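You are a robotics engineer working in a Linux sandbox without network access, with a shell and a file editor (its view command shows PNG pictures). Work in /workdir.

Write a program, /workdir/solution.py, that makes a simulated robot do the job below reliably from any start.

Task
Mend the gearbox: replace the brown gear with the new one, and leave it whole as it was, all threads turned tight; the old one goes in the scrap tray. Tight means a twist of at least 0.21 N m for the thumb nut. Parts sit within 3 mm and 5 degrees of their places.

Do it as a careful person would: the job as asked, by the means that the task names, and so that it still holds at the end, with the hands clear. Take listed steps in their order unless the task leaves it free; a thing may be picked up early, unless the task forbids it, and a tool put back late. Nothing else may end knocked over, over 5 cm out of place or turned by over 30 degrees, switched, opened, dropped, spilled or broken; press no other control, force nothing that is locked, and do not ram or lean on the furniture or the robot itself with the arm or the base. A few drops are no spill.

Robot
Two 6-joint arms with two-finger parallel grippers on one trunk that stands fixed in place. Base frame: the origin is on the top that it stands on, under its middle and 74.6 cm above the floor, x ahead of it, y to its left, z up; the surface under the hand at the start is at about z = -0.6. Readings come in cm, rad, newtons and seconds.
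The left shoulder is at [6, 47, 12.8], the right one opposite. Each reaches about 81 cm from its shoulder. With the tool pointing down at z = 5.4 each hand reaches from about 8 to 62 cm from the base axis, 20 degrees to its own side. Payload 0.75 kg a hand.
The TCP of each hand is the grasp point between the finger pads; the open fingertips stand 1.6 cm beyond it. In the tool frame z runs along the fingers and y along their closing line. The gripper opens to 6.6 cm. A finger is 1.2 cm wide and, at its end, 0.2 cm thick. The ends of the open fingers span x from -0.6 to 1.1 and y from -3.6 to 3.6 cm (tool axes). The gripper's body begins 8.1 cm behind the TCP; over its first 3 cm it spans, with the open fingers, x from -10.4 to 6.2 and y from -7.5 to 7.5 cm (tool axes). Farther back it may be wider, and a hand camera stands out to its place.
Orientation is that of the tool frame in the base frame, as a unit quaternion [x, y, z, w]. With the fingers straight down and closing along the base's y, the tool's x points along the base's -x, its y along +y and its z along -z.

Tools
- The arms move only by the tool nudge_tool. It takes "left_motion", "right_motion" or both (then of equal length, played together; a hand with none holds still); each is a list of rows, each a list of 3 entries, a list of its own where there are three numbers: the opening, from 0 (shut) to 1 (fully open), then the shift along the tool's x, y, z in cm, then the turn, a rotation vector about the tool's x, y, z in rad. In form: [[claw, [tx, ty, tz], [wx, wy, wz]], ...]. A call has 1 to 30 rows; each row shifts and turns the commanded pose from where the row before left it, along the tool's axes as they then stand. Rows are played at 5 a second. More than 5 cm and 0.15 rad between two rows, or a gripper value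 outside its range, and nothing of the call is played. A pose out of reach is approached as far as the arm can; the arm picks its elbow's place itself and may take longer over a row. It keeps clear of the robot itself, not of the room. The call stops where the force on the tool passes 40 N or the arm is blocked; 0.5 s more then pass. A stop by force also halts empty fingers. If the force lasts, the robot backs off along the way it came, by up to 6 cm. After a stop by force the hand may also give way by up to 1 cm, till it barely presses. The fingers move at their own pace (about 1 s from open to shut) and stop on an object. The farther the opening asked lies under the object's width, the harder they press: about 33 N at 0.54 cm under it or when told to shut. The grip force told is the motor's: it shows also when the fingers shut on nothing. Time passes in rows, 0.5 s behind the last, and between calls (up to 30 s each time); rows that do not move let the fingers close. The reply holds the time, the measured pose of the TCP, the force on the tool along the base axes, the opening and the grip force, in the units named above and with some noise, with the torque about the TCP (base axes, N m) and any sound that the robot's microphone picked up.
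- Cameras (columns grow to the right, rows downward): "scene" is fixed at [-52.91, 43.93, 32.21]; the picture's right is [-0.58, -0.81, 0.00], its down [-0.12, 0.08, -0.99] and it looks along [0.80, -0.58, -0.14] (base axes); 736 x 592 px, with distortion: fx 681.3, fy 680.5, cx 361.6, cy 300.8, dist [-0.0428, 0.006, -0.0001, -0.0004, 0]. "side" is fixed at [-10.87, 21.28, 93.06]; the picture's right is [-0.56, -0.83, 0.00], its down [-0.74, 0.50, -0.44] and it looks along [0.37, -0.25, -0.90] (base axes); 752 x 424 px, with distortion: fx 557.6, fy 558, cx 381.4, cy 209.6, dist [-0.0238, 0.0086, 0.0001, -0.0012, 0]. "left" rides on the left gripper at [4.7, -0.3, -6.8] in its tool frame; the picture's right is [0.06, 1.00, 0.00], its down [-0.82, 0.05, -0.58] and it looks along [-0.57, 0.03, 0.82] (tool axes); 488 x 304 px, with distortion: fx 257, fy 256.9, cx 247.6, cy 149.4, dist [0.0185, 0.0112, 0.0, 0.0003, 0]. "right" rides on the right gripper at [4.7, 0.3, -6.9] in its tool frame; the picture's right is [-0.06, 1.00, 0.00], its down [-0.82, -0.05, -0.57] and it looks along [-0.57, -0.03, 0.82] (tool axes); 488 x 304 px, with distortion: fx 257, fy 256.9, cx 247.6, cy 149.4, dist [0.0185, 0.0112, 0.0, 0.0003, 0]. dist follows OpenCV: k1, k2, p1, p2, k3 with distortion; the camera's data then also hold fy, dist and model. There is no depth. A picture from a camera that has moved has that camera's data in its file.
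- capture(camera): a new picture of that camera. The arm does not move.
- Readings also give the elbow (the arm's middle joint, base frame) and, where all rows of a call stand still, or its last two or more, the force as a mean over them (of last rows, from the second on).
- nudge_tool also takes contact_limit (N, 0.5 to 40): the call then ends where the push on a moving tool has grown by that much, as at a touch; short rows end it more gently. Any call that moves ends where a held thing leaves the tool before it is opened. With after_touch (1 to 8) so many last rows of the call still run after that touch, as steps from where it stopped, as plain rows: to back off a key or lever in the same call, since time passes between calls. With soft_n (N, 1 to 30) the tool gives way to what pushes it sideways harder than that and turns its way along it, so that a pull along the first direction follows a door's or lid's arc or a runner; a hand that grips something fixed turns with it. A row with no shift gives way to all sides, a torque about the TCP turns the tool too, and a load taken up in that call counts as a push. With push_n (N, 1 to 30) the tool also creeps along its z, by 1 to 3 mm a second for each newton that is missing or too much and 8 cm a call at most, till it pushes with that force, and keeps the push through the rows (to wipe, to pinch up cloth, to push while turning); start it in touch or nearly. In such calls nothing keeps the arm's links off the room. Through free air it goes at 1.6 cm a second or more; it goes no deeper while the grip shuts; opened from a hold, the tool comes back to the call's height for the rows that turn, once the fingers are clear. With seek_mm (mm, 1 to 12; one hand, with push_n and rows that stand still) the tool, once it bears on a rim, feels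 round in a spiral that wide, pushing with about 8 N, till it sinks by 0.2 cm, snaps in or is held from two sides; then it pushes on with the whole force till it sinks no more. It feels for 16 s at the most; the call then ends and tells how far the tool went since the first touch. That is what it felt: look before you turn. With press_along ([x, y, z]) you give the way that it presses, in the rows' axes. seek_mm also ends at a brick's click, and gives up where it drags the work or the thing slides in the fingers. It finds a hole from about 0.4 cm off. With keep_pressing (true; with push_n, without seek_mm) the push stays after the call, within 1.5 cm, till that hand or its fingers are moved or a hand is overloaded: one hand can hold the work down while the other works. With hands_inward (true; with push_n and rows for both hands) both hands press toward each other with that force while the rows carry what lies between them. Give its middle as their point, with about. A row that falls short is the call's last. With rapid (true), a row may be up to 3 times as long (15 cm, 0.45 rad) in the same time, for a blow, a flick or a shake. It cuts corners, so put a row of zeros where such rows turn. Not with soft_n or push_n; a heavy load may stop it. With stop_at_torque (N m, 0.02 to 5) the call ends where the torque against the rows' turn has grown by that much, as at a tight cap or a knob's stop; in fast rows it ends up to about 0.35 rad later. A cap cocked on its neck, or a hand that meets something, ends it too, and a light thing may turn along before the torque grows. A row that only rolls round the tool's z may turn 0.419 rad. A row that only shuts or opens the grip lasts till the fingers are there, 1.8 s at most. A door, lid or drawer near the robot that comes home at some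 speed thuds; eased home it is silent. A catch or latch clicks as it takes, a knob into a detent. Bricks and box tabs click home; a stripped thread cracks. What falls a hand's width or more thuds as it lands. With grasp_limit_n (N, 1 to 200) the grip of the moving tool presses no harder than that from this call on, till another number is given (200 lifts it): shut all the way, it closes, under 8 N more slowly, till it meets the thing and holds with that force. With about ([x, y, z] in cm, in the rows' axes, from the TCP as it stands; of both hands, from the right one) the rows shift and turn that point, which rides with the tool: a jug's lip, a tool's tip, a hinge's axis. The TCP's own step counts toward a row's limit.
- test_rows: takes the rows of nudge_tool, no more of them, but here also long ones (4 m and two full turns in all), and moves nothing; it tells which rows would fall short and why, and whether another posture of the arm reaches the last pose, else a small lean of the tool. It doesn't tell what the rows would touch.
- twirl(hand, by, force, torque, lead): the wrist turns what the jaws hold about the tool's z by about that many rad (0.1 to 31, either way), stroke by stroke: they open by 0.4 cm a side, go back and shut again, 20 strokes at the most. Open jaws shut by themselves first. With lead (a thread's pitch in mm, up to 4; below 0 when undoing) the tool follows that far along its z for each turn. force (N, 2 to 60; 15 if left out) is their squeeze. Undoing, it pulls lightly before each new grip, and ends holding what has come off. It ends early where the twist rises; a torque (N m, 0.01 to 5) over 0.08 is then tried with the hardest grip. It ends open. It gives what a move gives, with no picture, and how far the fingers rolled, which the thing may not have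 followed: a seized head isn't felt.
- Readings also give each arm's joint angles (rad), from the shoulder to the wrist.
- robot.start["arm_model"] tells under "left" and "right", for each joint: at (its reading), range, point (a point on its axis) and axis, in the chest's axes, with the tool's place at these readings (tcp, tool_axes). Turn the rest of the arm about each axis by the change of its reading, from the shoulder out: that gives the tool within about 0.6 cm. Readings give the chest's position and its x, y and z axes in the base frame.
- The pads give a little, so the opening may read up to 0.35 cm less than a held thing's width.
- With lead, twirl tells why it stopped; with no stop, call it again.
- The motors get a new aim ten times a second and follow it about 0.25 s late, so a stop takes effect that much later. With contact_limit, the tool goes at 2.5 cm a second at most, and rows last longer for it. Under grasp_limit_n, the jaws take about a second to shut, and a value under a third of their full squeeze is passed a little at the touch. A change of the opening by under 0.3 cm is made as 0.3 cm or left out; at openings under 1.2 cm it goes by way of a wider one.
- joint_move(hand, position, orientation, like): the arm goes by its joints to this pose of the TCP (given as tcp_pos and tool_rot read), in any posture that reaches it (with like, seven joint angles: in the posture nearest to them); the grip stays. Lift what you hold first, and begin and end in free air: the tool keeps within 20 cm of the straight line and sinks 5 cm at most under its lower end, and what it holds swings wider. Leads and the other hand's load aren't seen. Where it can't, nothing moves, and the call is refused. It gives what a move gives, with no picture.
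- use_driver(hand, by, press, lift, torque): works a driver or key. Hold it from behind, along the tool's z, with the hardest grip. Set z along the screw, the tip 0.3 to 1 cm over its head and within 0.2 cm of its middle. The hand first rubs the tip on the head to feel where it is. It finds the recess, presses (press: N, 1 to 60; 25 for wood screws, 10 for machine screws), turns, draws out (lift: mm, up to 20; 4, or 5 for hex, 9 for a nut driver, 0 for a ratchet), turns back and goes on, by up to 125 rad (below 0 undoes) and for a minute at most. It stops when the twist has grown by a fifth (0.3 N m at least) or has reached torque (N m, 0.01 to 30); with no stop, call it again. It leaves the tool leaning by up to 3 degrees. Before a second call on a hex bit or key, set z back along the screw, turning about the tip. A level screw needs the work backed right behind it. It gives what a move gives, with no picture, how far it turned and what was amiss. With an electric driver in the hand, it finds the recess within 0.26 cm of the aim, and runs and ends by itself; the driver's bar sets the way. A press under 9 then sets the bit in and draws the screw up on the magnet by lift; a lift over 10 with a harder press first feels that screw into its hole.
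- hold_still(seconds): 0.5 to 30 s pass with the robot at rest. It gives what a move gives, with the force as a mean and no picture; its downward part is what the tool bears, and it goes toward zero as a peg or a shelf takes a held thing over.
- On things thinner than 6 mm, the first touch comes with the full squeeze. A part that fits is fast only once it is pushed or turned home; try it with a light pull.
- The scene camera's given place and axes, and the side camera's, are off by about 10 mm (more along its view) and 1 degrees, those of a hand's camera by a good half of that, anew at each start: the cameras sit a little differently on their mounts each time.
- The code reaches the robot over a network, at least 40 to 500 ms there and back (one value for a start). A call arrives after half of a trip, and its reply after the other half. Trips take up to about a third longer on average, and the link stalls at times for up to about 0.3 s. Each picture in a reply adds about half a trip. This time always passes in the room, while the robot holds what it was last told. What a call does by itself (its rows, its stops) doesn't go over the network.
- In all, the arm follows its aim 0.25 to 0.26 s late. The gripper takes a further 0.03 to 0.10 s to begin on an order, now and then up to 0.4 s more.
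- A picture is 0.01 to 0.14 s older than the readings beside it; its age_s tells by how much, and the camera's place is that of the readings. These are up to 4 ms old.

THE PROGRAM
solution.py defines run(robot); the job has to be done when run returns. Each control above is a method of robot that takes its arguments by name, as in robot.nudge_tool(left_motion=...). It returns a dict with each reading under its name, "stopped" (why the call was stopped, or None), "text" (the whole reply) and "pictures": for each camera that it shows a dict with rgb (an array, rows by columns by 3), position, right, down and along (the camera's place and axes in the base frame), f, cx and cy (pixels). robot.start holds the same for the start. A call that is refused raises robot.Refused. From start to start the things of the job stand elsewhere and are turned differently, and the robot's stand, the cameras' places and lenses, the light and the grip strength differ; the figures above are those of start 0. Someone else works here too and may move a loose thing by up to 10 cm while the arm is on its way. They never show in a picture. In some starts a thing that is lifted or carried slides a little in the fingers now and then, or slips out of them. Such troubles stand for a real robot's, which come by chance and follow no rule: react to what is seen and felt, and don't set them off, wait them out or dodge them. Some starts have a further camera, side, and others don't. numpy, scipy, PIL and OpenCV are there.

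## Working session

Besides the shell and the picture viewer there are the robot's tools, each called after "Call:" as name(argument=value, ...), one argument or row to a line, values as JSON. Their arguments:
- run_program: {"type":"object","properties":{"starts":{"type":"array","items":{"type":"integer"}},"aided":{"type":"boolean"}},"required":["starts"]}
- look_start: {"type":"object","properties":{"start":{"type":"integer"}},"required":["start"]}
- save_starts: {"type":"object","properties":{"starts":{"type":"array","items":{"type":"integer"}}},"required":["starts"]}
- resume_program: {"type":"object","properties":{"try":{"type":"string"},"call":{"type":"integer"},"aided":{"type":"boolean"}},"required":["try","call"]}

Start 0 reads:
time: 0.0
left_tcp_pos: [31.21, 16.65, 24.61]
left_tool_rot: [0.001, 1.0, 0.008, -0.008]
left_wrist_force: [0.0, -0.3, -0.3]
left_torque: [-0.02, 0.03, 0.03]
left_grip_width: 6.6
left_grasp_force: 0.0
left_joint angles: [0.876, 0.138, 0.0, 1.335, 0.003, 1.689, 0.873]
left_elbow: [12.4, 39.3, 41.7]
right_tcp_pos: [27.86, -7.07, 27.19]
right_tool_rot: [-0.005, 1.0, -0.01, -0.006]
right_wrist_force: [-0.3, 0.4, 0.4]
right_torque: [0.04, 0.01, 0.02]
right_grip_width: 6.6
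right_grasp_force: 0.1
right_joint angles: [1.07, 0.414, 0.0, 0.843, 0.002, 1.911, 1.059]
right_elbow: [14.41, -31.68, 37.89]
chest position: [0.02, -0.01, 12.8]
chest axes: [[1.0, 0.0, 0.0], [0.0, 1.0, 0.0], [0.0, 0.0, 1.0]]
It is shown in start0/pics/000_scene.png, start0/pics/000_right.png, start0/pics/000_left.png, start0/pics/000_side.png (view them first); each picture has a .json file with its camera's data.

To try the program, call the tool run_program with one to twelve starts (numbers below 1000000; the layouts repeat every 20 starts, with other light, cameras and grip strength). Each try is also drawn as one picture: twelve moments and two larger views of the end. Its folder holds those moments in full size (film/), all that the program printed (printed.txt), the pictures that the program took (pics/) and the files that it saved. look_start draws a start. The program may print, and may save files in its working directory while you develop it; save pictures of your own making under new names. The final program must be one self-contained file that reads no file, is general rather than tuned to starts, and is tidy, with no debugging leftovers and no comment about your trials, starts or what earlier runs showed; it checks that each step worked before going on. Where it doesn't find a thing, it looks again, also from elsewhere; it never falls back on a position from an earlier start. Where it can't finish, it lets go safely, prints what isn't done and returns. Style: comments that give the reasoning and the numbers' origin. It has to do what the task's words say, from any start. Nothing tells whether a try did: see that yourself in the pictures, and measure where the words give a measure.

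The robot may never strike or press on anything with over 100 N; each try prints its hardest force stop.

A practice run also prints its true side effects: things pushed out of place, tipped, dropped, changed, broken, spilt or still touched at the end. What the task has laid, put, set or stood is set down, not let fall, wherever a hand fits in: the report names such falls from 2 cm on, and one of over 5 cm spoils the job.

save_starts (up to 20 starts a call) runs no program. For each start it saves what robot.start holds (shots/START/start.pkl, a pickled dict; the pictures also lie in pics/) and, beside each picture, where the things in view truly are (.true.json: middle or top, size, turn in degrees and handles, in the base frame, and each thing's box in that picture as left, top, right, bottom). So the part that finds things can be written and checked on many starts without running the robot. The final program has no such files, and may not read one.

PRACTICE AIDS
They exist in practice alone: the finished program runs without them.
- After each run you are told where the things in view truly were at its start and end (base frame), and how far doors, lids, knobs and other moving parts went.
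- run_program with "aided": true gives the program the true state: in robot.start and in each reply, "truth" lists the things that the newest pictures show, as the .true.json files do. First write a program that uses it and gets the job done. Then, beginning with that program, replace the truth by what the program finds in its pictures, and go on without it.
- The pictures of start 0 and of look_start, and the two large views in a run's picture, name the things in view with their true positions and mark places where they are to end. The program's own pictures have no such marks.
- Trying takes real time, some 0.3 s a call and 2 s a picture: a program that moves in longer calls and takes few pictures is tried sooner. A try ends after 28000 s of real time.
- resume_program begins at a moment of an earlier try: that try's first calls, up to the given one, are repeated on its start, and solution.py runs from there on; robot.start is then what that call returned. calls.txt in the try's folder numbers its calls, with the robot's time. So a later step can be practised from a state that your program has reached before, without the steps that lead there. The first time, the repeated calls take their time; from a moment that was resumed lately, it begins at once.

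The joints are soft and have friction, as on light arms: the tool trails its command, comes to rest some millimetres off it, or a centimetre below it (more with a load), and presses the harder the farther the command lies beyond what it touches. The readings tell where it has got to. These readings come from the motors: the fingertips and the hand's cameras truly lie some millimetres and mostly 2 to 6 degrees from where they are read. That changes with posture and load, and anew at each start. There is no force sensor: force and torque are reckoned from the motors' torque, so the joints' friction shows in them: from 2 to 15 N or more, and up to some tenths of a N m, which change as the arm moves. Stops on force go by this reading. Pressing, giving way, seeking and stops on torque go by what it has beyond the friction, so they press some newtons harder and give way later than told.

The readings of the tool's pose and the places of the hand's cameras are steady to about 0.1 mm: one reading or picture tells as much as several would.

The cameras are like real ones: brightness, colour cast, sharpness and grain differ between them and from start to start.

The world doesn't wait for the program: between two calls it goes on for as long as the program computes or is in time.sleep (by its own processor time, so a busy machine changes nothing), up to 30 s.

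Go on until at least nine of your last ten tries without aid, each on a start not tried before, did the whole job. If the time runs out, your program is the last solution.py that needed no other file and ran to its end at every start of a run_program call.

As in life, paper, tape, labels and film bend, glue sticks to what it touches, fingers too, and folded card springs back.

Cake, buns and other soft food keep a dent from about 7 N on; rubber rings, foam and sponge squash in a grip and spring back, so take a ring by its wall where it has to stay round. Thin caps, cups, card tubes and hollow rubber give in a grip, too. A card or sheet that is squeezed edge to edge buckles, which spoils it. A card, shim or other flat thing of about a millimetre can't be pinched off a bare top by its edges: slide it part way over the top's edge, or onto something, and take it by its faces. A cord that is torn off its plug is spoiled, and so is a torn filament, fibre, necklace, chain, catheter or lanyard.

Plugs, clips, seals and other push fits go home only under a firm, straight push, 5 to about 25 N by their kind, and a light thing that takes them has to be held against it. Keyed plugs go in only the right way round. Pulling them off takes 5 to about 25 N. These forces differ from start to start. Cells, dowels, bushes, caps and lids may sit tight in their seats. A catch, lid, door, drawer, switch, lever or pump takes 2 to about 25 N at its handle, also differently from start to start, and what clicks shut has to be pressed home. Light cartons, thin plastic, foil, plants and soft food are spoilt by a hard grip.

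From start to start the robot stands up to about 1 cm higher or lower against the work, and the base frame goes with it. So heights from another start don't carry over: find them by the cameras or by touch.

```bash
cd /workdir; ls -laR . | head -50; cat start0/pics/*.json; nproc; free -g; python3 -c "import cv2, scipy, numpy; print(cv2.__version__, scipy.__version__, numpy.__version__)"; pip list 2>/dev/null
```

```text
.:
total 16
drwxr-xr-x  4 agent agent 4096 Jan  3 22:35 .
drwxr-xr-x 22 root  root  4096 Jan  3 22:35 ..
drwxr-xr-x  2 agent agent 4096 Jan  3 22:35 pics
drwxr-xr-x  3 agent agent 4096 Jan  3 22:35 start0

./pics:
total 8
drwxr-xr-x 2 agent agent 4096 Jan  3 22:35 .
drwxr-xr-x 4 agent agent 4096 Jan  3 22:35 ..

./start0:
total 12
drwxr-xr-x 3 agent agent 4096 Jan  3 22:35 .
drwxr-xr-x 4 agent agent 4096 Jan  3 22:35 ..
drwxr-xr-x 2 agent agent 4096 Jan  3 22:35 pics

./start0/pics:
total 1316
drwxr-xr-x 2 agent agent   4096 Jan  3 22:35 .
drwxr-xr-x 3 agent agent   4096 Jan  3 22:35 ..
-rw-r--r-- 1 agent agent    267 Jan  1  1970 000_left.json
-rw-r--r-- 1 agent agent 196388 Jan  1  1970 000_left.png
-rw-r--r-- 1 agent agent    271 Jan  1  1970 000_right.json
-rw-r--r-- 1 agent agent 175853 Jan  1  1970 000_right.png
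-rw-r--r-- 1 agent agent    276 Jan  1  1970 000_scene.json
-rw-r--r-- 1 agent agent 484984 Jan  1  1970 000_scene.png
-rw-r--r-- 1 agent agent    276 Jan  1  1970 000_side.json
-rw-r--r-- 1 agent agent 461190 Jan  1  1970 000_side.png
{"position": [26.53, 16.28, 31.5], "right": [-0.0577, 0.9982, 0.0164], "down": [0.8266, 0.0385, 0.5614], "along": [0.5597, 0.046, -0.8273], "f": 257.0, "cx": 247.6, "cy": 149.4, "fy": 256.9, "dist": [0.0185, 0.0112, 0.0, 0.0003, 0], "model": "radial", "age_s": 0.044}{"position": [23.16, -6.72, 34.19], "right": [0.0495, 0.9985, -0.0221], "down": [0.8256, -0.0284, 0.5636], "along": [0.5622, -0.0461, -0.8258], "f": 257.0, "cx": 247.6, "cy": 149.4, "fy": 256.9, "dist": [0.0185, 0.0112, 0.0, 0.0003, 0], "model": "radial", "age_s": 0.045}{"position": [-52.91, 43.93, 32.21], "right": [-0.5846, -0.8113, 0.0], "down": [-0.1163, 0.0838, -0.9897], "along": [0.8029, -0.5786, -0.1434], "f": 681.3, "cx": 361.6, "cy": 300.8, "fy": 680.5, "dist": [-0.0428, 0.006, -0.0001, -0.0004, 0], "model": "radial", "age_s": 0.024}{"position": [-10.87, 21.28, 93.06], "right": [-0.5573, -0.8303, 0.0], "down": [-0.7437, 0.4992, -0.4446], "along": [0.3692, -0.2478, -0.8957], "f": 557.6, "cx": 381.4, "cy": 209.6, "fy": 558.0, "dist": [-0.0238, 0.0086, 0.0001, -0.0012, 0], "model": "radial", "age_s": 0.025}2
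               total        used        free      shared  buff/cache   available
Mem:               3           0           3           0           0           3
Swap:              0           0           0
4.12.0 1.16.1 2.3.5
```

View /workdir/start0/pics/000_scene.png

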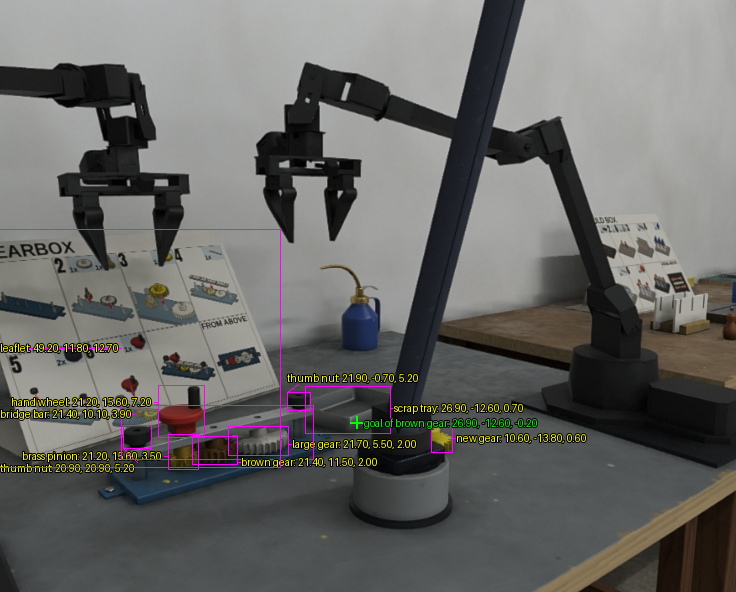

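View /workdir/start0/pics/000_right.png

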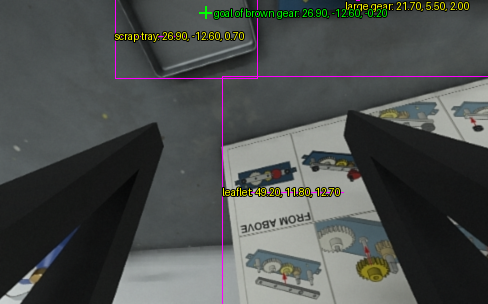

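View /workdir/start0/pics/000_left.png

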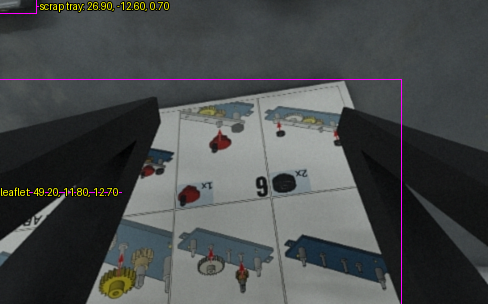

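View /workdir/start0/pics/000_side.png

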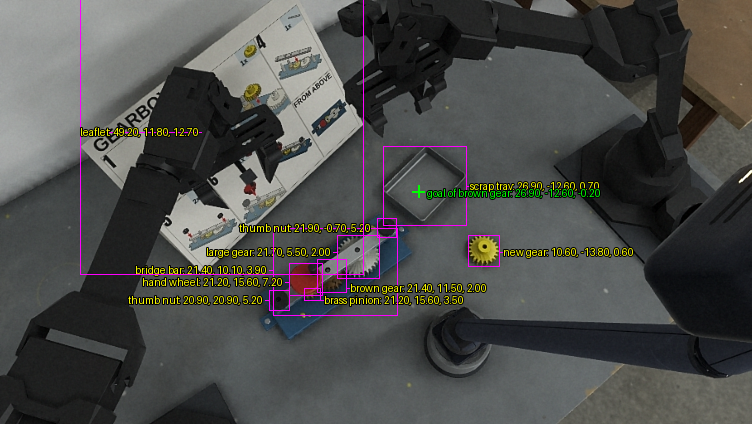

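Call:
save_starts(
  starts=[0,1,2,3,4,5,6,7,8,9,10,11,12,13,14,15,16,17,18,19],
)

```text
shots/0: start.pkl, pics/000_scene.true.json, pics/000_right.true.json, pics/000_left.true.json, pics/000_side.true.json
shots/1: start.pkl, pics/000_scene.true.json, pics/000_right.true.json, pics/000_left.true.json, pics/000_side.true.json
shots/2: start.pkl, pics/000_scene.true.json, pics/000_right.true.json, pics/000_left.true.json, pics/000_side.true.json
shots/3: start.pkl, pics/000_scene.true.json, pics/000_right.true.json, pics/000_left.true.json, pics/000_side.true.json
shots/4: start.pkl, pics/000_scene.true.json, pics/000_right.true.json, pics/000_left.true.json, pics/000_side.true.json
shots/5: start.pkl, pics/000_scene.true.json, pics/000_right.true.json, pics/000_left.true.json, pics/000_side.true.json
shots/6: start.pkl, pics/000_scene.true.json, pics/000_right.true.json, pics/000_left.true.json, pics/000_side.true.json
shots/7: start.pkl, pics/000_scene.true.json, pics/000_right.true.json, pics/000_left.true.json, pics/000_side.true.json
shots/8: start.pkl, pics/000_scene.true.json, pics/000_right.true.json, pics/000_left.true.json, pics/000_side.true.json
shots/9: start.pkl, pics/000_scene.true.json, pics/000_right.true.json, pics/000_left.true.json, pics/000_side.true.json
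shots/10: start.pkl, pics/000_scene.true.json, pics/000_right.true.json, pics/000_left.true.json, pics/000_side.true.json
shots/11: start.pkl, pics/000_scene.true.json, pics/000_right.true.json, pics/000_left.true.json, pics/000_side.true.json
shots/12: start.pkl, pics/000_scene.true.json, pics/000_right.true.json, pics/000_left.true.json, pics/000_side.true.json
shots/13: start.pkl, pics/000_scene.true.json, pics/000_right.true.json, pics/000_left.true.json, pics/000_side.true.json
shots/14: start.pkl, pics/000_scene.true.json, pics/000_right.true.json, pics/000_left.true.json, pics/000_side.true.json
shots/15: start.pkl, pics/000_scene.true.json, pics/000_right.true.json, pics/000_left.true.json, pics/000_side.true.json
shots/16: start.pkl, pics/000_scene.true.json, pics/000_right.true.json, pics/000_left.true.json, pics/000_side.true.json
shots/17: start.pkl, pics/000_scene.true.json, pics/000_right.true.json, pics/000_left.true.json, pics/000_side.true.json
shots/18: start.pkl, pics/000_scene.true.json, pics/000_right.true.json, pics/000_left.true.json, pics/000_side.true.json
shots/19: start.pkl, pics/000_scene.true.json, pics/000_right.true.json, pics/000_left.true.json, pics/000_side.true.json
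```

```bash
cd /workdir; python3 -c "
import pickle,json,glob
for s in range(20):
    d=pickle.load(open(f'shots/{s}/start.pkl','rb'))
    print(s,list(d['pictures']), d['left_tcp_pos'],d['right_tcp_pos'], d['pictures']['scene']['position'], d['pictures']['scene']['rgb'].shape, d['pictures']['left']['rgb'].shape, d['pictures']['left']['f'])
"
```

```text
0 ['scene', 'right', 'left', 'side'] [31.21, 16.65, 24.61] [27.86, -7.07, 27.19] [-52.91  43.93  32.21] (592, 736, 3) (304, 488, 3) 257.0
1 ['scene', 'right', 'left', 'side'] [39.43, 47.15, 23.7] [39.07, -44.25, 24.35] [-59.47 -63.03  47.4 ] (592, 736, 3) (304, 488, 3) 257.0
2 ['scene', 'right', 'left', 'side'] [27.86, 22.0, 30.63] [28.13, -5.73, 26.64] [-54.27  52.67  44.68] (592, 736, 3) (304, 488, 3) 257.0
3 ['scene', 'right', 'left', 'side'] [34.18, 32.19, 28.42] [30.01, -46.99, 32.35] [-28.13  66.06  42.36] (592, 736, 3) (304, 488, 3) 257.0
4 ['scene', 'right', 'left', 'side'] [34.92, 23.03, 24.83] [28.15, -5.68, 27.35] [-39.42  44.95  42.81] (592, 736, 3) (304, 488, 3) 257.0
5 ['scene', 'right', 'left', 'side'] [35.0, 22.8, 24.41] [34.56, -6.38, 24.25] [-31.41 -64.94  44.6 ] (592, 736, 3) (304, 488, 3) 257.0
6 ['scene', 'right', 'left', 'side'] [30.18, 18.49, 24.64] [34.17, -8.22, 24.51] [-30.61 -68.28  44.03] (592, 736, 3) (304, 488, 3) 257.0
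7 ['scene', 'right', 'left', 'side'] [29.74, 29.54, 34.33] [28.58, -2.93, 27.14] [-10.7  -72.87  53.72] (592, 736, 3) (304, 488, 3) 257.0
8 ['scene', 'right', 'left', 'side'] [39.65, 47.14, 30.03] [27.5, -22.29, 30.8] [-52.89 -52.93  41.38] (592, 736, 3) (304, 488, 3) 257.0
9 ['scene', 'right', 'left', 'side'] [32.46, 13.97, 24.67] [33.64, -10.37, 24.69] [ 9.13 80.56 45.77] (592, 736, 3) (304, 488, 3) 257.0
10 ['scene', 'right', 'left', 'side'] [28.82, 1.46, 24.14] [29.81, -35.79, 35.35] [-16.89  58.46  35.42] (592, 736, 3) (304, 488, 3) 257.0
11 ['scene', 'right', 'left', 'side'] [39.65, 46.88, 30.24] [31.35, -44.36, 30.94] [-45.08 -55.82  45.52] (592, 736, 3) (304, 488, 3) 257.0
12 ['scene', 'right', 'left', 'side'] [31.01, 17.04, 24.46] [31.93, -14.99, 24.39] [-53.31  57.81  41.13] (592, 736, 3) (304, 488, 3) 257.0
13 ['scene', 'right', 'left', 'side'] [28.79, 0.95, 24.1] [40.67, -35.91, 24.37] [-32.22  46.18  35.92] (592, 736, 3) (304, 488, 3) 257.0
14 ['scene', 'right', 'left', 'side'] [39.6, 46.95, 29.31] [33.52, -46.59, 30.0] [-59.35  63.22  41.55] (592, 736, 3) (304, 488, 3) 257.0
15 ['scene', 'right', 'left', 'side'] [28.62, 3.5, 24.2] [34.96, -22.86, 24.32] [ -46.57 -108.01   60.67] (592, 736, 3) (304, 488, 3) 257.0
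16 ['scene', 'right', 'left', 'side'] [34.23, 8.42, 24.25] [30.9, -17.13, 24.34] [-29.62  47.02  34.48] (592, 736, 3) (304, 488, 3) 257.0
17 ['scene', 'right', 'left', 'side'] [39.53, 46.82, 23.58] [40.05, -43.53, 24.27] [-80.76  81.39  44.83] (592, 736, 3) (304, 488, 3) 257.0
18 ['scene', 'right', 'left', 'side'] [28.77, 1.56, 24.43] [33.97, -24.32, 24.67] [-83.66  82.38  51.22] (592, 736, 3) (304, 488, 3) 257.0
19 ['scene', 'right', 'left', 'side'] [29.99, 46.92, 32.32] [26.93, -32.12, 36.04] [-40.06  81.62  51.79] (592, 736, 3) (304, 488, 3) 257.0
```

```bash
cd /workdir; mkdir -p dev v; cat > dev/truth.py <<'E'
import json,glob
def truth(s):
    th={}
    for f in sorted(glob.glob(f'/workdir/shots/{s}/pics/*.true.json')):
        for t in json.load(open(f))['things']:
            th[(t['name'],tuple(t.get('centre',t.get('top'))))]=t
    return list(th.values())
E
python3 -c "
import sys; sys.path.insert(0,'dev')
from truth import *
import pickle
for s in range(20):
    d=pickle.load(open(f'shots/{s}/start.pkl','rb'))
    print('--',s, d['pictures']['side']['position'], d['arm_model']['left']['point'][0], d['arm_model']['right']['point'][0])
    for t in sorted(truth(s),key=lambda t:t['name']):
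        if t['name']=='scrap': continue
        print('  ',t['name'],t.get('centre'),t['size'],t['yaw'],t.get('foot_top_z'))
"
python3 -c "
from PIL import Image
for cam,(w,h) in (('side',(752,424)),('scene',(736,592))):
  for k in range(0,20,6):
    im=Image.new('RGB',(w*2,h*3))
    for i,s in enumerate(range(k,min(k+6,20))):
        im.paste(Image.open(f'shots/{s}/pics/000_{cam}.png'),((i%2)*w,(i//2)*h))
    im.save(f'v/{cam}_{k}.png')
"
```

```text
-- 0 [-10.87  21.28  93.06] [6.0, 47.0, -4.8] [6.0, -47.0, -4.8]
   brass pinion [21.2, 15.6, 3.5] [3.4, 3.4, 5.3] -87.0 [0.8, 6.1]
   bridge bar [21.4, 10.1, 3.9] [24.4, 2.6, 1.0] -87.0 [3.4, 4.4]
   brown gear [21.4, 11.5, 2.0] [5.5, 5.5, 2.4] -87.0 [0.8, 3.2]
   hand wheel [21.2, 15.6, 7.2] [5.2, 5.1, 5.2] -87.0 [4.6, 9.8]
   large gear [21.7, 5.5, 2.0] [7.4, 7.4, 2.4] -87.0 [0.8, 3.2]
   leaflet [49.2, 11.8, 12.7] [42.0, 19.3, 26.5] -75.0 [-0.6, 26.0]
   new gear [10.6, -13.8, 0.6] [5.5, 5.5, 2.4] 84.0 [-0.6, 1.8]
   scrap tray [26.9, -12.6, 0.7] [13.0, 10.0, 2.5] 104.0 [-0.6, 1.9]
   thumb nut [20.9, 20.9, 5.2] [3.0, 3.0, 1.7] -87.0 [4.4, 6.1]
   thumb nut [21.9, -0.7, 5.2] [3.0, 3.0, 1.7] -87.0 [4.4, 6.1]
-- 1 [-16.9    7.81 114.14] [6.0, 47.0, -4.8] [6.0, -47.0, -4.8]
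   brass pinion [10.7, 2.2, 3.2] [3.4, 3.4, 5.3] -91.0 [0.5, 5.8]
   bridge bar [10.6, -3.3, 3.6] [24.4, 2.6, 1.0] -91.0 [3.1, 4.1]
   brown gear [10.6, -1.9, 1.7] [5.5, 5.5, 2.4] -91.0 [0.5, 2.9]
   hand wheel [10.7, 2.2, 6.9] [5.2, 5.1, 5.2] -91.0 [4.3, 9.5]
   large gear [10.5, -7.9, 1.7] [7.4, 7.4, 2.4] -91.0 [0.5, 2.9]
   leaflet [43.9, 7.6, 12.4] [42.0, 19.3, 26.5] -92.0 [-0.9, 25.7]
   new gear [20.9, -14.7, 0.3] [5.5, 5.5, 2.4] -25.0 [-0.9, 1.5]
   oil can [48.9, -53.8, 8.4] [18.6, 7.8, 18.6] -79.0 [-0.9, 17.7]
   thumb nut [10.7, 7.5, 4.9] [3.0, 3.0, 1.7] -91.0 [4.1, 5.8]
   thumb nut [10.5, -14.1, 4.9] [3.0, 3.0, 1.7] -91.0 [4.1, 5.8]
-- 2 [  6.2    1.43 109.38] [6.0, 47.0, -4.8] [6.0, -47.0, -4.8]
   brass pinion [32.4, 20.0, 3.2] [3.4, 3.4, 5.3] -85.0 [0.6, 5.9]
   bridge bar [32.9, 14.5, 3.6] [24.4, 2.6, 1.0] -85.0 [3.1, 4.1]
   brown gear [32.8, 15.9, 1.8] [5.5, 5.5, 2.4] -85.0 [0.6, 3.0]
   hand wheel [32.4, 20.0, 7.0] [5.2, 5.1, 5.2] -85.0 [4.4, 9.6]
   large gear [33.4, 9.9, 1.8] [7.4, 7.4, 2.4] -85.0 [0.6, 3.0]
   leaflet [57.7, 27.6, 12.4] [42.0, 19.3, 26.5] -75.0 [-0.8, 25.7]
   new gear [12.8, -6.1, 0.4] [5.5, 5.5, 2.4] -29.0 [-0.8, 1.6]
   scrap tray [44.8, -15.7, 0.4] [13.0, 10.0, 2.5] 70.0 [-0.8, 1.7]
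   thumb nut [32.0, 25.2, 5.0] [3.0, 3.0, 1.7] -85.0 [4.1, 5.8]
   thumb nut [33.9, 3.7, 5.0] [3.0, 3.0, 1.7] -85.0 [4.1, 5.8]
-- 3 [ -3.59 -21.3  109.29] [6.0, 47.0, -4.8] [6.0, -47.0, -4.8]
   brass pinion [10.4, 14.8, 4.0] [3.4, 3.4, 5.3] -77.0 [1.4, 6.7]
   bridge bar [11.7, 9.5, 4.4] [24.4, 2.6, 1.0] -77.0 [3.9, 4.9]
   brown gear [11.3, 10.9, 2.6] [5.5, 5.5, 2.4] -77.0 [1.4, 3.8]
   hand wheel [10.4, 14.8, 7.8] [5.2, 5.1, 5.2] -77.0 [5.2, 10.4]
   large gear [12.7, 5.0, 2.6] [7.4, 7.4, 2.4] -77.0 [1.4, 3.8]
   leaflet [46.8, 10.9, 13.2] [42.0, 19.3, 26.5] -79.0 [0.0, 26.5]
   new gear [25.9, 9.0, 1.2] [5.5, 5.5, 2.4] 76.0 [0.0, 2.4]
   oil can [61.2, -30.0, 9.3] [18.6, 7.8, 18.6] -65.0 [0.0, 18.6]
   scrap tray [14.1, -19.7, 1.2] [13.0, 10.0, 2.5] -106.0 [0.0, 2.5]
   thumb nut [9.2, 20.0, 5.8] [3.0, 3.0, 1.7] -77.0 [4.9, 6.6]
   thumb nut [14.2, -1.0, 5.8] [3.0, 3.0, 1.7] -77.0 [4.9, 6.6]
-- 4 [ 5.32 -6.37 98.4 ] [6.0, 47.0, -4.8] [6.0, -47.0, -4.8]
   brass pinion [33.9, 14.9, 3.7] [3.4, 3.4, 5.3] -90.0 [1.0, 6.3]
   bridge bar [33.8, 9.4, 4.1] [24.4, 2.6, 1.0] -90.0 [3.6, 4.6]
   brown gear [33.8, 10.8, 2.2] [5.5, 5.5, 2.4] -90.0 [1.0, 3.4]
   hand wheel [33.9, 14.9, 7.4] [5.2, 5.1, 5.2] -90.0 [4.8, 10.0]
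   large gear [33.8, 4.8, 2.2] [7.4, 7.4, 2.4] -90.0 [1.0, 3.4]
   leaflet [60.9, 6.8, 12.9] [42.0, 19.3, 26.5] -79.0 [-0.4, 26.1]
   new gear [15.3, -4.7, 0.8] [5.5, 5.5, 2.4] 34.0 [-0.4, 2.0]
   scrap tray [33.6, -20.2, 0.9] [13.0, 10.0, 2.5] 106.0 [-0.4, 2.1]
   thumb nut [33.9, 20.2, 5.4] [3.0, 3.0, 1.7] -90.0 [4.6, 6.3]
   thumb nut [33.7, -1.4, 5.4] [3.0, 3.0, 1.7] -90.0 [4.6, 6.3]
-- 5 [-15.27  24.74  96.21] [6.0, 47.0, -4.8] [6.0, -47.0, -4.8]
   brass pinion [22.9, 12.4, 3.3] [3.4, 3.4, 5.3] -86.0 [0.6, 5.9]
   bridge bar [23.3, 7.0, 3.7] [24.4, 2.6, 1.0] -86.0 [3.2, 4.2]
   brown gear [23.2, 8.4, 1.8] [5.5, 5.5, 2.4] -86.0 [0.6, 3.0]
   hand wheel [22.9, 12.4, 7.0] [5.2, 5.1, 5.2] -86.0 [4.4, 9.6]
   large gear [23.6, 2.4, 1.8] [7.4, 7.4, 2.4] -86.0 [0.6, 3.0]
   leaflet [43.8, 20.6, 12.5] [42.0, 19.3, 26.5] -80.0 [-0.8, 25.8]
   new gear [8.8, 0.9, 0.4] [5.5, 5.5, 2.4] -169.0 [-0.8, 1.6]
   scrap tray [14.4, -18.6, 0.5] [13.0, 10.0, 2.5] -16.0 [-0.8, 1.7]
   thumb nut [22.5, 17.7, 5.0] [3.0, 3.0, 1.7] -86.0 [4.2, 5.9]
   thumb nut [24.1, -3.8, 5.0] [3.0, 3.0, 1.7] -86.0 [4.2, 5.9]
-- 6 [  9.35 -10.84 103.92] [6.0, 47.0, -4.8] [6.0, -47.0, -4.8]
   brass pinion [28.6, 14.2, 3.5] [3.4, 3.4, 5.3] -95.0 [0.9, 6.2]
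   bridge bar [28.1, 8.7, 3.9] [24.4, 2.6, 1.0] -95.0 [3.4, 4.4]
   brown gear [28.2, 10.2, 2.1] [5.5, 5.5, 2.4] -95.0 [0.9, 3.3]
   hand wheel [28.6, 14.2, 7.3] [5.2, 5.1, 5.2] -95.0 [4.7, 9.9]
   large gear [27.6, 4.1, 2.1] [7.4, 7.4, 2.4] -95.0 [0.9, 3.3]
   leaflet [52.9, 5.5, 12.7] [42.0, 19.3, 26.5] -95.0 [-0.5, 26.0]
   new gear [3.7, -11.7, 0.7] [5.5, 5.5, 2.4] -175.0 [-0.5, 1.9]
   scrap tray [31.0, -15.9, 0.7] [13.0, 10.0, 2.5] 111.0 [-0.5, 2.0]
   thumb nut [29.0, 19.5, 5.3] [3.0, 3.0, 1.7] -95.0 [4.4, 6.1]
   thumb nut [27.1, -2.0, 5.3] [3.0, 3.0, 1.7] -95.0 [4.4, 6.1]
-- 7 [-14.53  30.3  101.7 ] [6.0, 47.0, -4.8] [6.0, -47.0, -4.8]
   brass pinion [18.3, 20.1, 3.7] [3.4, 3.4, 5.3] -76.0 [1.0, 6.3]
   bridge bar [19.7, 14.8, 4.1] [24.4, 2.6, 1.0] -76.0 [3.6, 4.6]
   brown gear [19.3, 16.2, 2.2] [5.5, 5.5, 2.4] -76.0 [1.0, 3.4]
   hand wheel [18.3, 20.1, 7.4] [5.2, 5.1, 5.2] -76.0 [4.8, 10.0]
   large gear [20.8, 10.3, 2.2] [7.4, 7.4, 2.4] -76.0 [1.0, 3.4]
   leaflet [38.9, 34.1, 12.9] [42.0, 19.3, 26.5] -71.0 [-0.4, 26.1]
   new gear [8.4, -7.8, 0.8] [5.5, 5.5, 2.4] -83.0 [-0.4, 2.0]
   scrap tray [30.1, -15.1, 0.9] [13.0, 10.0, 2.5] -82.0 [-0.4, 2.1]
   thumb nut [17.0, 25.2, 5.4] [3.0, 3.0, 1.7] -76.0 [4.6, 6.3]
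   thumb nut [22.4, 4.3, 5.4] [3.0, 3.0, 1.7] -76.0 [4.6, 6.3]
-- 8 [ -4.26  32.24 109.48] [6.0, 47.0, -4.8] [6.0, -47.0, -4.8]
   brass pinion [18.1, 7.2, 4.0] [3.4, 3.4, 5.3] -99.0 [1.3, 6.6]
   bridge bar [17.2, 1.7, 4.4] [24.4, 2.6, 1.0] -99.0 [3.9, 4.9]
   brown gear [17.5, 3.2, 2.5] [5.5, 5.5, 2.4] -99.0 [1.3, 3.7]
   hand wheel [18.1, 7.2, 7.7] [5.2, 5.1, 5.2] -99.0 [5.1, 10.3]
   large gear [16.5, -2.8, 2.5] [7.4, 7.4, 2.4] -99.0 [1.3, 3.7]
   leaflet [45.0, -3.5, 13.2] [42.0, 19.3, 26.5] -109.0 [-0.1, 26.5]
   new gear [0.0, -19.5, 1.1] [5.5, 5.5, 2.4] 151.0 [-0.1, 2.3]
   scrap tray [21.1, -23.1, 1.2] [13.0, 10.0, 2.5] -106.0 [-0.1, 2.4]
   thumb nut [19.0, 12.4, 5.7] [3.0, 3.0, 1.7] -99.0 [4.9, 6.6]
   thumb nut [15.5, -8.9, 5.7] [3.0, 3.0, 1.7] -99.0 [4.9, 6.6]
-- 9 [  4.85  14.15 102.25] [6.0, 47.0, -4.8] [6.0, -47.0, -4.8]
   brass pinion [31.9, 12.5, 3.6] [3.4, 3.4, 5.3] -84.0 [1.0, 6.3]
   bridge bar [32.4, 7.0, 4.0] [24.4, 2.6, 1.0] -84.0 [3.5, 4.5]
   brown gear [32.3, 8.5, 2.2] [5.5, 5.5, 2.4] -84.0 [1.0, 3.4]
   hand wheel [31.9, 12.5, 7.4] [5.2, 5.1, 5.2] -84.0 [4.8, 10.0]
   large gear [32.9, 2.5, 2.2] [7.4, 7.4, 2.4] -84.0 [1.0, 3.4]
   leaflet [67.2, 5.9, 12.9] [42.0, 19.3, 26.5] -87.0 [-0.4, 26.1]
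   new gear [13.3, -7.0, 0.8] [5.5, 5.5, 2.4] 44.0 [-0.4, 2.0]
   scrap tray [47.2, -11.0, 0.8] [13.0, 10.0, 2.5] 72.0 [-0.4, 2.1]
   thumb nut [31.4, 17.8, 5.4] [3.0, 3.0, 1.7] -84.0 [4.5, 6.2]
   thumb nut [33.5, -3.7, 5.4] [3.0, 3.0, 1.7] -84.0 [4.5, 6.2]
-- 10 [  0.15 -10.3   96.42] [6.0, 47.0, -4.8] [6.0, -47.0, -4.8]
   brass pinion [15.0, 1.5, 3.2] [3.4, 3.4, 5.3] -100.0 [0.6, 5.9]
   bridge bar [14.0, -4.0, 3.6] [24.4, 2.6, 1.0] -100.0 [3.1, 4.1]
   brown gear [14.3, -2.5, 1.8] [5.5, 5.5, 2.4] -100.0 [0.6, 3.0]
   hand wheel [15.0, 1.5, 7.0] [5.2, 5.1, 5.2] -100.0 [4.4, 9.6]
   large gear [13.2, -8.5, 1.8] [7.4, 7.4, 2.4] -100.0 [0.6, 3.0]
   leaflet [47.3, -16.0, 12.4] [42.0, 19.3, 26.5] -103.0 [-0.8, 25.7]
   new gear [26.2, -1.3, 0.4] [5.5, 5.5, 2.4] 23.0 [-0.8, 1.6]
   oil can [43.3, -60.2, 8.5] [18.6, 7.8, 18.6] -88.0 [-0.8, 17.7]
   scrap tray [17.6, -29.3, 0.4] [13.0, 10.0, 2.5] -115.0 [-0.8, 1.7]
   thumb nut [16.0, 6.7, 5.0] [3.0, 3.0, 1.7] -100.0 [4.1, 5.8]
   thumb nut [12.1, -14.6, 5.0] [3.0, 3.0, 1.7] -100.0 [4.1, 5.8]
-- 11 [ 17.11 -12.85 113.02] [6.0, 47.0, -4.8] [6.0, -47.0, -4.8]
   brass pinion [25.0, -1.8, 4.0] [3.4, 3.4, 5.3] -98.0 [1.3, 6.6]
   bridge bar [24.2, -7.3, 4.4] [24.4, 2.6, 1.0] -98.0 [3.9, 4.9]
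   brown gear [24.4, -5.8, 2.5] [5.5, 5.5, 2.4] -98.0 [1.3, 3.7]
   hand wheel [25.0, -1.8, 7.7] [5.2, 5.1, 5.2] -98.0 [5.1, 10.3]
   large gear [23.6, -11.8, 2.5] [7.4, 7.4, 2.4] -98.0 [1.3, 3.7]
   leaflet [51.8, -20.4, 13.2] [42.0, 19.3, 26.5] -111.0 [-0.1, 26.4]
   new gear [30.3, -23.5, 1.1] [5.5, 5.5, 2.4] -27.0 [-0.1, 2.3]
   oil can [56.3, -61.9, 9.2] [18.6, 7.8, 18.6] -86.0 [-0.1, 18.5]
   scrap tray [23.9, -37.1, 1.2] [13.0, 10.0, 2.5] -103.0 [-0.1, 2.4]
   thumb nut [25.7, 3.4, 5.7] [3.0, 3.0, 1.7] -98.0 [4.9, 6.6]
   thumb nut [22.8, -18.0, 5.7] [3.0, 3.0, 1.7] -98.0 [4.9, 6.6]
-- 12 [-10.84  15.56 104.19] [6.0, 47.0, -4.8] [6.0, -47.0, -4.8]
   brass pinion [16.5, 14.3, 3.3] [3.4, 3.4, 5.3] -76.0 [0.7, 6.0]
   bridge bar [17.8, 9.0, 3.7] [24.4, 2.6, 1.0] -76.0 [3.2, 4.2]
   brown gear [17.5, 10.4, 1.9] [5.5, 5.5, 2.4] -76.0 [0.7, 3.1]
   hand wheel [16.5, 14.3, 7.1] [5.2, 5.1, 5.2] -76.0 [4.5, 9.7]
   large gear [19.0, 4.5, 1.9] [7.4, 7.4, 2.4] -76.0 [0.7, 3.1]
   leaflet [40.0, 24.6, 12.5] [42.0, 19.3, 26.5] -82.0 [-0.7, 25.8]
   new gear [12.9, -20.0, 0.5] [5.5, 5.5, 2.4] -164.0 [-0.7, 1.7]
   scrap tray [29.2, -21.5, 0.5] [13.0, 10.0, 2.5] -95.0 [-0.7, 1.8]
   thumb nut [15.2, 19.5, 5.0] [3.0, 3.0, 1.7] -76.0 [4.2, 5.9]
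   thumb nut [20.5, -1.5, 5.0] [3.0, 3.0, 1.7] -76.0 [4.2, 5.9]
-- 13 [25.   -6.42 99.81] [6.0, 47.0, -4.8] [6.0, -47.0, -4.8]
   brass pinion [13.5, 5.2, 3.2] [3.4, 3.4, 5.3] -60.0 [0.5, 5.8]
   bridge bar [16.2, 0.4, 3.6] [24.4, 2.6, 1.0] -60.0 [3.1, 4.1]
   brown gear [15.5, 1.7, 1.7] [5.5, 5.5, 2.4] -60.0 [0.5, 2.9]
   hand wheel [13.5, 5.2, 6.9] [5.2, 5.1, 5.2] -60.0 [4.3, 9.5]
   large gear [18.5, -3.6, 1.7] [7.4, 7.4, 2.4] -60.0 [0.5, 2.9]
   leaflet [44.1, 9.0, 12.4] [42.0, 19.3, 26.5] -66.0 [-0.9, 25.6]
   new gear [25.0, -23.6, 0.3] [5.5, 5.5, 2.4] 103.0 [-0.9, 1.5]
   oil can [75.0, -23.2, 8.4] [18.6, 7.8, 18.6] -48.0 [-0.9, 17.7]
   scrap tray [37.6, -19.9, 0.4] [13.0, 10.0, 2.5] -58.0 [-0.9, 1.6]
   thumb nut [10.8, 9.7, 4.9] [3.0, 3.0, 1.7] -60.0 [4.0, 5.7]
   thumb nut [21.6, -8.9, 4.9] [3.0, 3.0, 1.7] -60.0 [4.0, 5.7]
-- 14 [-21.67  -9.14 113.28] [6.0, 47.0, -4.8] [6.0, -47.0, -4.8]
   brass pinion [15.9, -1.1, 3.3] [3.4, 3.4, 5.3] -84.0 [0.7, 6.0]
   bridge bar [16.5, -6.6, 3.7] [24.4, 2.6, 1.0] -84.0 [3.2, 4.2]
   brown gear [16.3, -5.2, 1.9] [5.5, 5.5, 2.4] -84.0 [0.7, 3.1]
   hand wheel [15.9, -1.1, 7.1] [5.2, 5.1, 5.2] -84.0 [4.5, 9.7]
   large gear [17.0, -11.2, 1.9] [7.4, 7.4, 2.4] -84.0 [0.7, 3.1]
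   leaflet [49.0, 9.4, 12.5] [42.0, 19.3, 26.5] -77.0 [-0.7, 25.8]
   new gear [9.5, -29.7, 0.5] [5.5, 5.5, 2.4] -52.0 [-0.7, 1.7]
   oil can [60.8, -51.9, 8.6] [18.6, 7.8, 18.6] -72.0 [-0.7, 17.8]
   scrap tray [23.3, -30.4, 0.5] [13.0, 10.0, 2.5] -76.0 [-0.7, 1.8]
   thumb nut [15.3, 4.1, 5.1] [3.0, 3.0, 1.7] -84.0 [4.2, 5.9]
   thumb nut [17.7, -17.3, 5.1] [3.0, 3.0, 1.7] -84.0 [4.2, 5.9]
-- 15 [-30.2  -20.85 134.92] [6.0, 47.0, -4.8] [6.0, -47.0, -4.8]
   brass pinion [18.9, 6.7, 3.2] [3.4, 3.4, 5.3] -76.0 [0.5, 5.8]
   bridge bar [20.2, 1.4, 3.6] [24.4, 2.6, 1.0] -76.0 [3.1, 4.1]
   brown gear [19.9, 2.8, 1.7] [5.5, 5.5, 2.4] -76.0 [0.5, 2.9]
   hand wheel [18.9, 6.7, 6.9] [5.2, 5.1, 5.2] -76.0 [4.3, 9.5]
   large gear [21.4, -3.0, 1.7] [7.4, 7.4, 2.4] -76.0 [0.5, 2.9]
   leaflet [47.8, 16.7, 12.4] [42.0, 19.3, 26.5] -80.0 [-0.9, 25.7]
   new gear [10.9, -20.6, 0.3] [5.5, 5.5, 2.4] 154.0 [-0.9, 1.5]
   scrap tray [29.7, -26.0, 0.4] [13.0, 10.0, 2.5] 145.0 [-0.9, 1.6]
   thumb nut [17.6, 11.9, 4.9] [3.0, 3.0, 1.7] -76.0 [4.1, 5.8]
   thumb nut [22.9, -9.0, 4.9] [3.0, 3.0, 1.7] -76.0 [4.1, 5.8]
-- 16 [29.55 -1.   97.74] [6.0, 47.0, -4.8] [6.0, -47.0, -4.8]
   brass pinion [23.4, 7.4, 3.3] [3.4, 3.4, 5.3] -80.0 [0.6, 5.9]
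   bridge bar [24.4, 2.0, 3.7] [24.4, 2.6, 1.0] -80.0 [3.2, 4.2]
   brown gear [24.1, 3.4, 1.8] [5.5, 5.5, 2.4] -80.0 [0.6, 3.0]
   hand wheel [23.4, 7.4, 7.0] [5.2, 5.1, 5.2] -80.0 [4.4, 9.6]
   large gear [25.2, -2.6, 1.8] [7.4, 7.4, 2.4] -80.0 [0.6, 3.0]
   leaflet [58.1, 8.5, 12.5] [42.0, 19.3, 26.5] -73.0 [-0.8, 25.7]
   new gear [38.6, -8.2, 0.4] [5.5, 5.5, 2.4] -161.0 [-0.8, 1.6]
   scrap tray [36.9, -21.4, 0.5] [13.0, 10.0, 2.5] -81.0 [-0.8, 1.7]
   thumb nut [22.5, 12.6, 5.0] [3.0, 3.0, 1.7] -80.0 [4.1, 5.8]
   thumb nut [26.3, -8.7, 5.0] [3.0, 3.0, 1.7] -80.0 [4.1, 5.8]
-- 17 [  7.97  11.27 115.45] [6.0, 47.0, -4.8] [6.0, -47.0, -4.8]
   brass pinion [19.5, 0.0, 3.1] [3.4, 3.4, 5.3] -77.0 [0.4, 5.7]
   bridge bar [20.8, -5.4, 3.5] [24.4, 2.6, 1.0] -77.0 [3.0, 4.0]
   brown gear [20.4, -3.9, 1.6] [5.5, 5.5, 2.4] -77.0 [0.4, 2.8]
   hand wheel [19.5, 0.0, 6.8] [5.2, 5.1, 5.2] -77.0 [4.2, 9.4]
   large gear [21.8, -9.8, 1.6] [7.4, 7.4, 2.4] -77.0 [0.4, 2.8]
   leaflet [40.0, 6.1, 12.3] [42.0, 19.3, 26.5] -76.0 [-1.0, 25.6]
   new gear [17.7, -28.4, 0.2] [5.5, 5.5, 2.4] -59.0 [-1.0, 1.4]
   oil can [69.8, -45.5, 8.3] [18.6, 7.8, 18.6] -65.0 [-1.0, 17.6]
   scrap tray [40.3, -29.3, 0.3] [13.0, 10.0, 2.5] -75.0 [-1.0, 1.5]
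   thumb nut [18.4, 5.2, 4.8] [3.0, 3.0, 1.7] -77.0 [4.0, 5.7]
   thumb nut [23.1, -15.9, 4.8] [3.0, 3.0, 1.7] -77.0 [4.0, 5.7]
-- 18 [-15.93 -19.35 105.45] [6.0, 47.0, -4.8] [6.0, -47.0, -4.8]
   brass pinion [9.4, 10.0, 3.4] [3.4, 3.4, 5.3] -84.0 [0.8, 6.1]
   bridge bar [10.1, 4.5, 3.8] [24.4, 2.6, 1.0] -84.0 [3.3, 4.3]
   brown gear [9.9, 6.0, 2.0] [5.5, 5.5, 2.4] -84.0 [0.8, 3.2]
   hand wheel [9.4, 10.0, 7.2] [5.2, 5.1, 5.2] -84.0 [4.6, 9.8]
   large gear [10.6, 0.0, 2.0] [7.4, 7.4, 2.4] -84.0 [0.8, 3.2]
   leaflet [42.4, 20.3, 12.7] [42.0, 19.3, 26.5] -86.0 [-0.6, 25.9]
   new gear [1.4, -20.2, 0.6] [5.5, 5.5, 2.4] 86.0 [-0.6, 1.8]
   oil can [54.5, -40.7, 8.7] [18.6, 7.8, 18.6] -72.0 [-0.6, 18.0]
   scrap tray [21.1, -22.8, 0.6] [13.0, 10.0, 2.5] -52.0 [-0.6, 1.9]
   thumb nut [8.8, 15.3, 5.2] [3.0, 3.0, 1.7] -84.0 [4.3, 6.0]
   thumb nut [11.3, -6.2, 5.2] [3.0, 3.0, 1.7] -84.0 [4.3, 6.0]
-- 19 [-23.39  -4.76 112.4 ] [6.0, 47.0, -4.8] [6.0, -47.0, -4.8]
   brass pinion [21.3, -1.0, 3.6] [3.4, 3.4, 5.3] -88.0 [0.9, 6.2]
   bridge bar [21.5, -6.5, 4.0] [24.4, 2.6, 1.0] -88.0 [3.5, 4.5]
   brown gear [21.5, -5.1, 2.1] [5.5, 5.5, 2.4] -88.0 [0.9, 3.3]
   hand wheel [21.3, -1.0, 7.3] [5.2, 5.1, 5.2] -88.0 [4.7, 9.9]
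   large gear [21.7, -11.1, 2.1] [7.4, 7.4, 2.4] -88.0 [0.9, 3.3]
   leaflet [48.2, -11.7, 12.8] [42.0, 19.3, 26.5] -92.0 [-0.5, 26.1]
   new gear [2.3, -29.6, 0.7] [5.5, 5.5, 2.4] -122.0 [-0.5, 1.9]
   scrap tray [26.2, -33.5, 0.8] [13.0, 10.0, 2.5] 46.0 [-0.5, 2.0]
   thumb nut [21.1, 4.3, 5.3] [3.0, 3.0, 1.7] -88.0 [4.5, 6.2]
   thumb nut [21.9, -17.3, 5.3] [3.0, 3.0, 1.7] -88.0 [4.5, 6.2]
```

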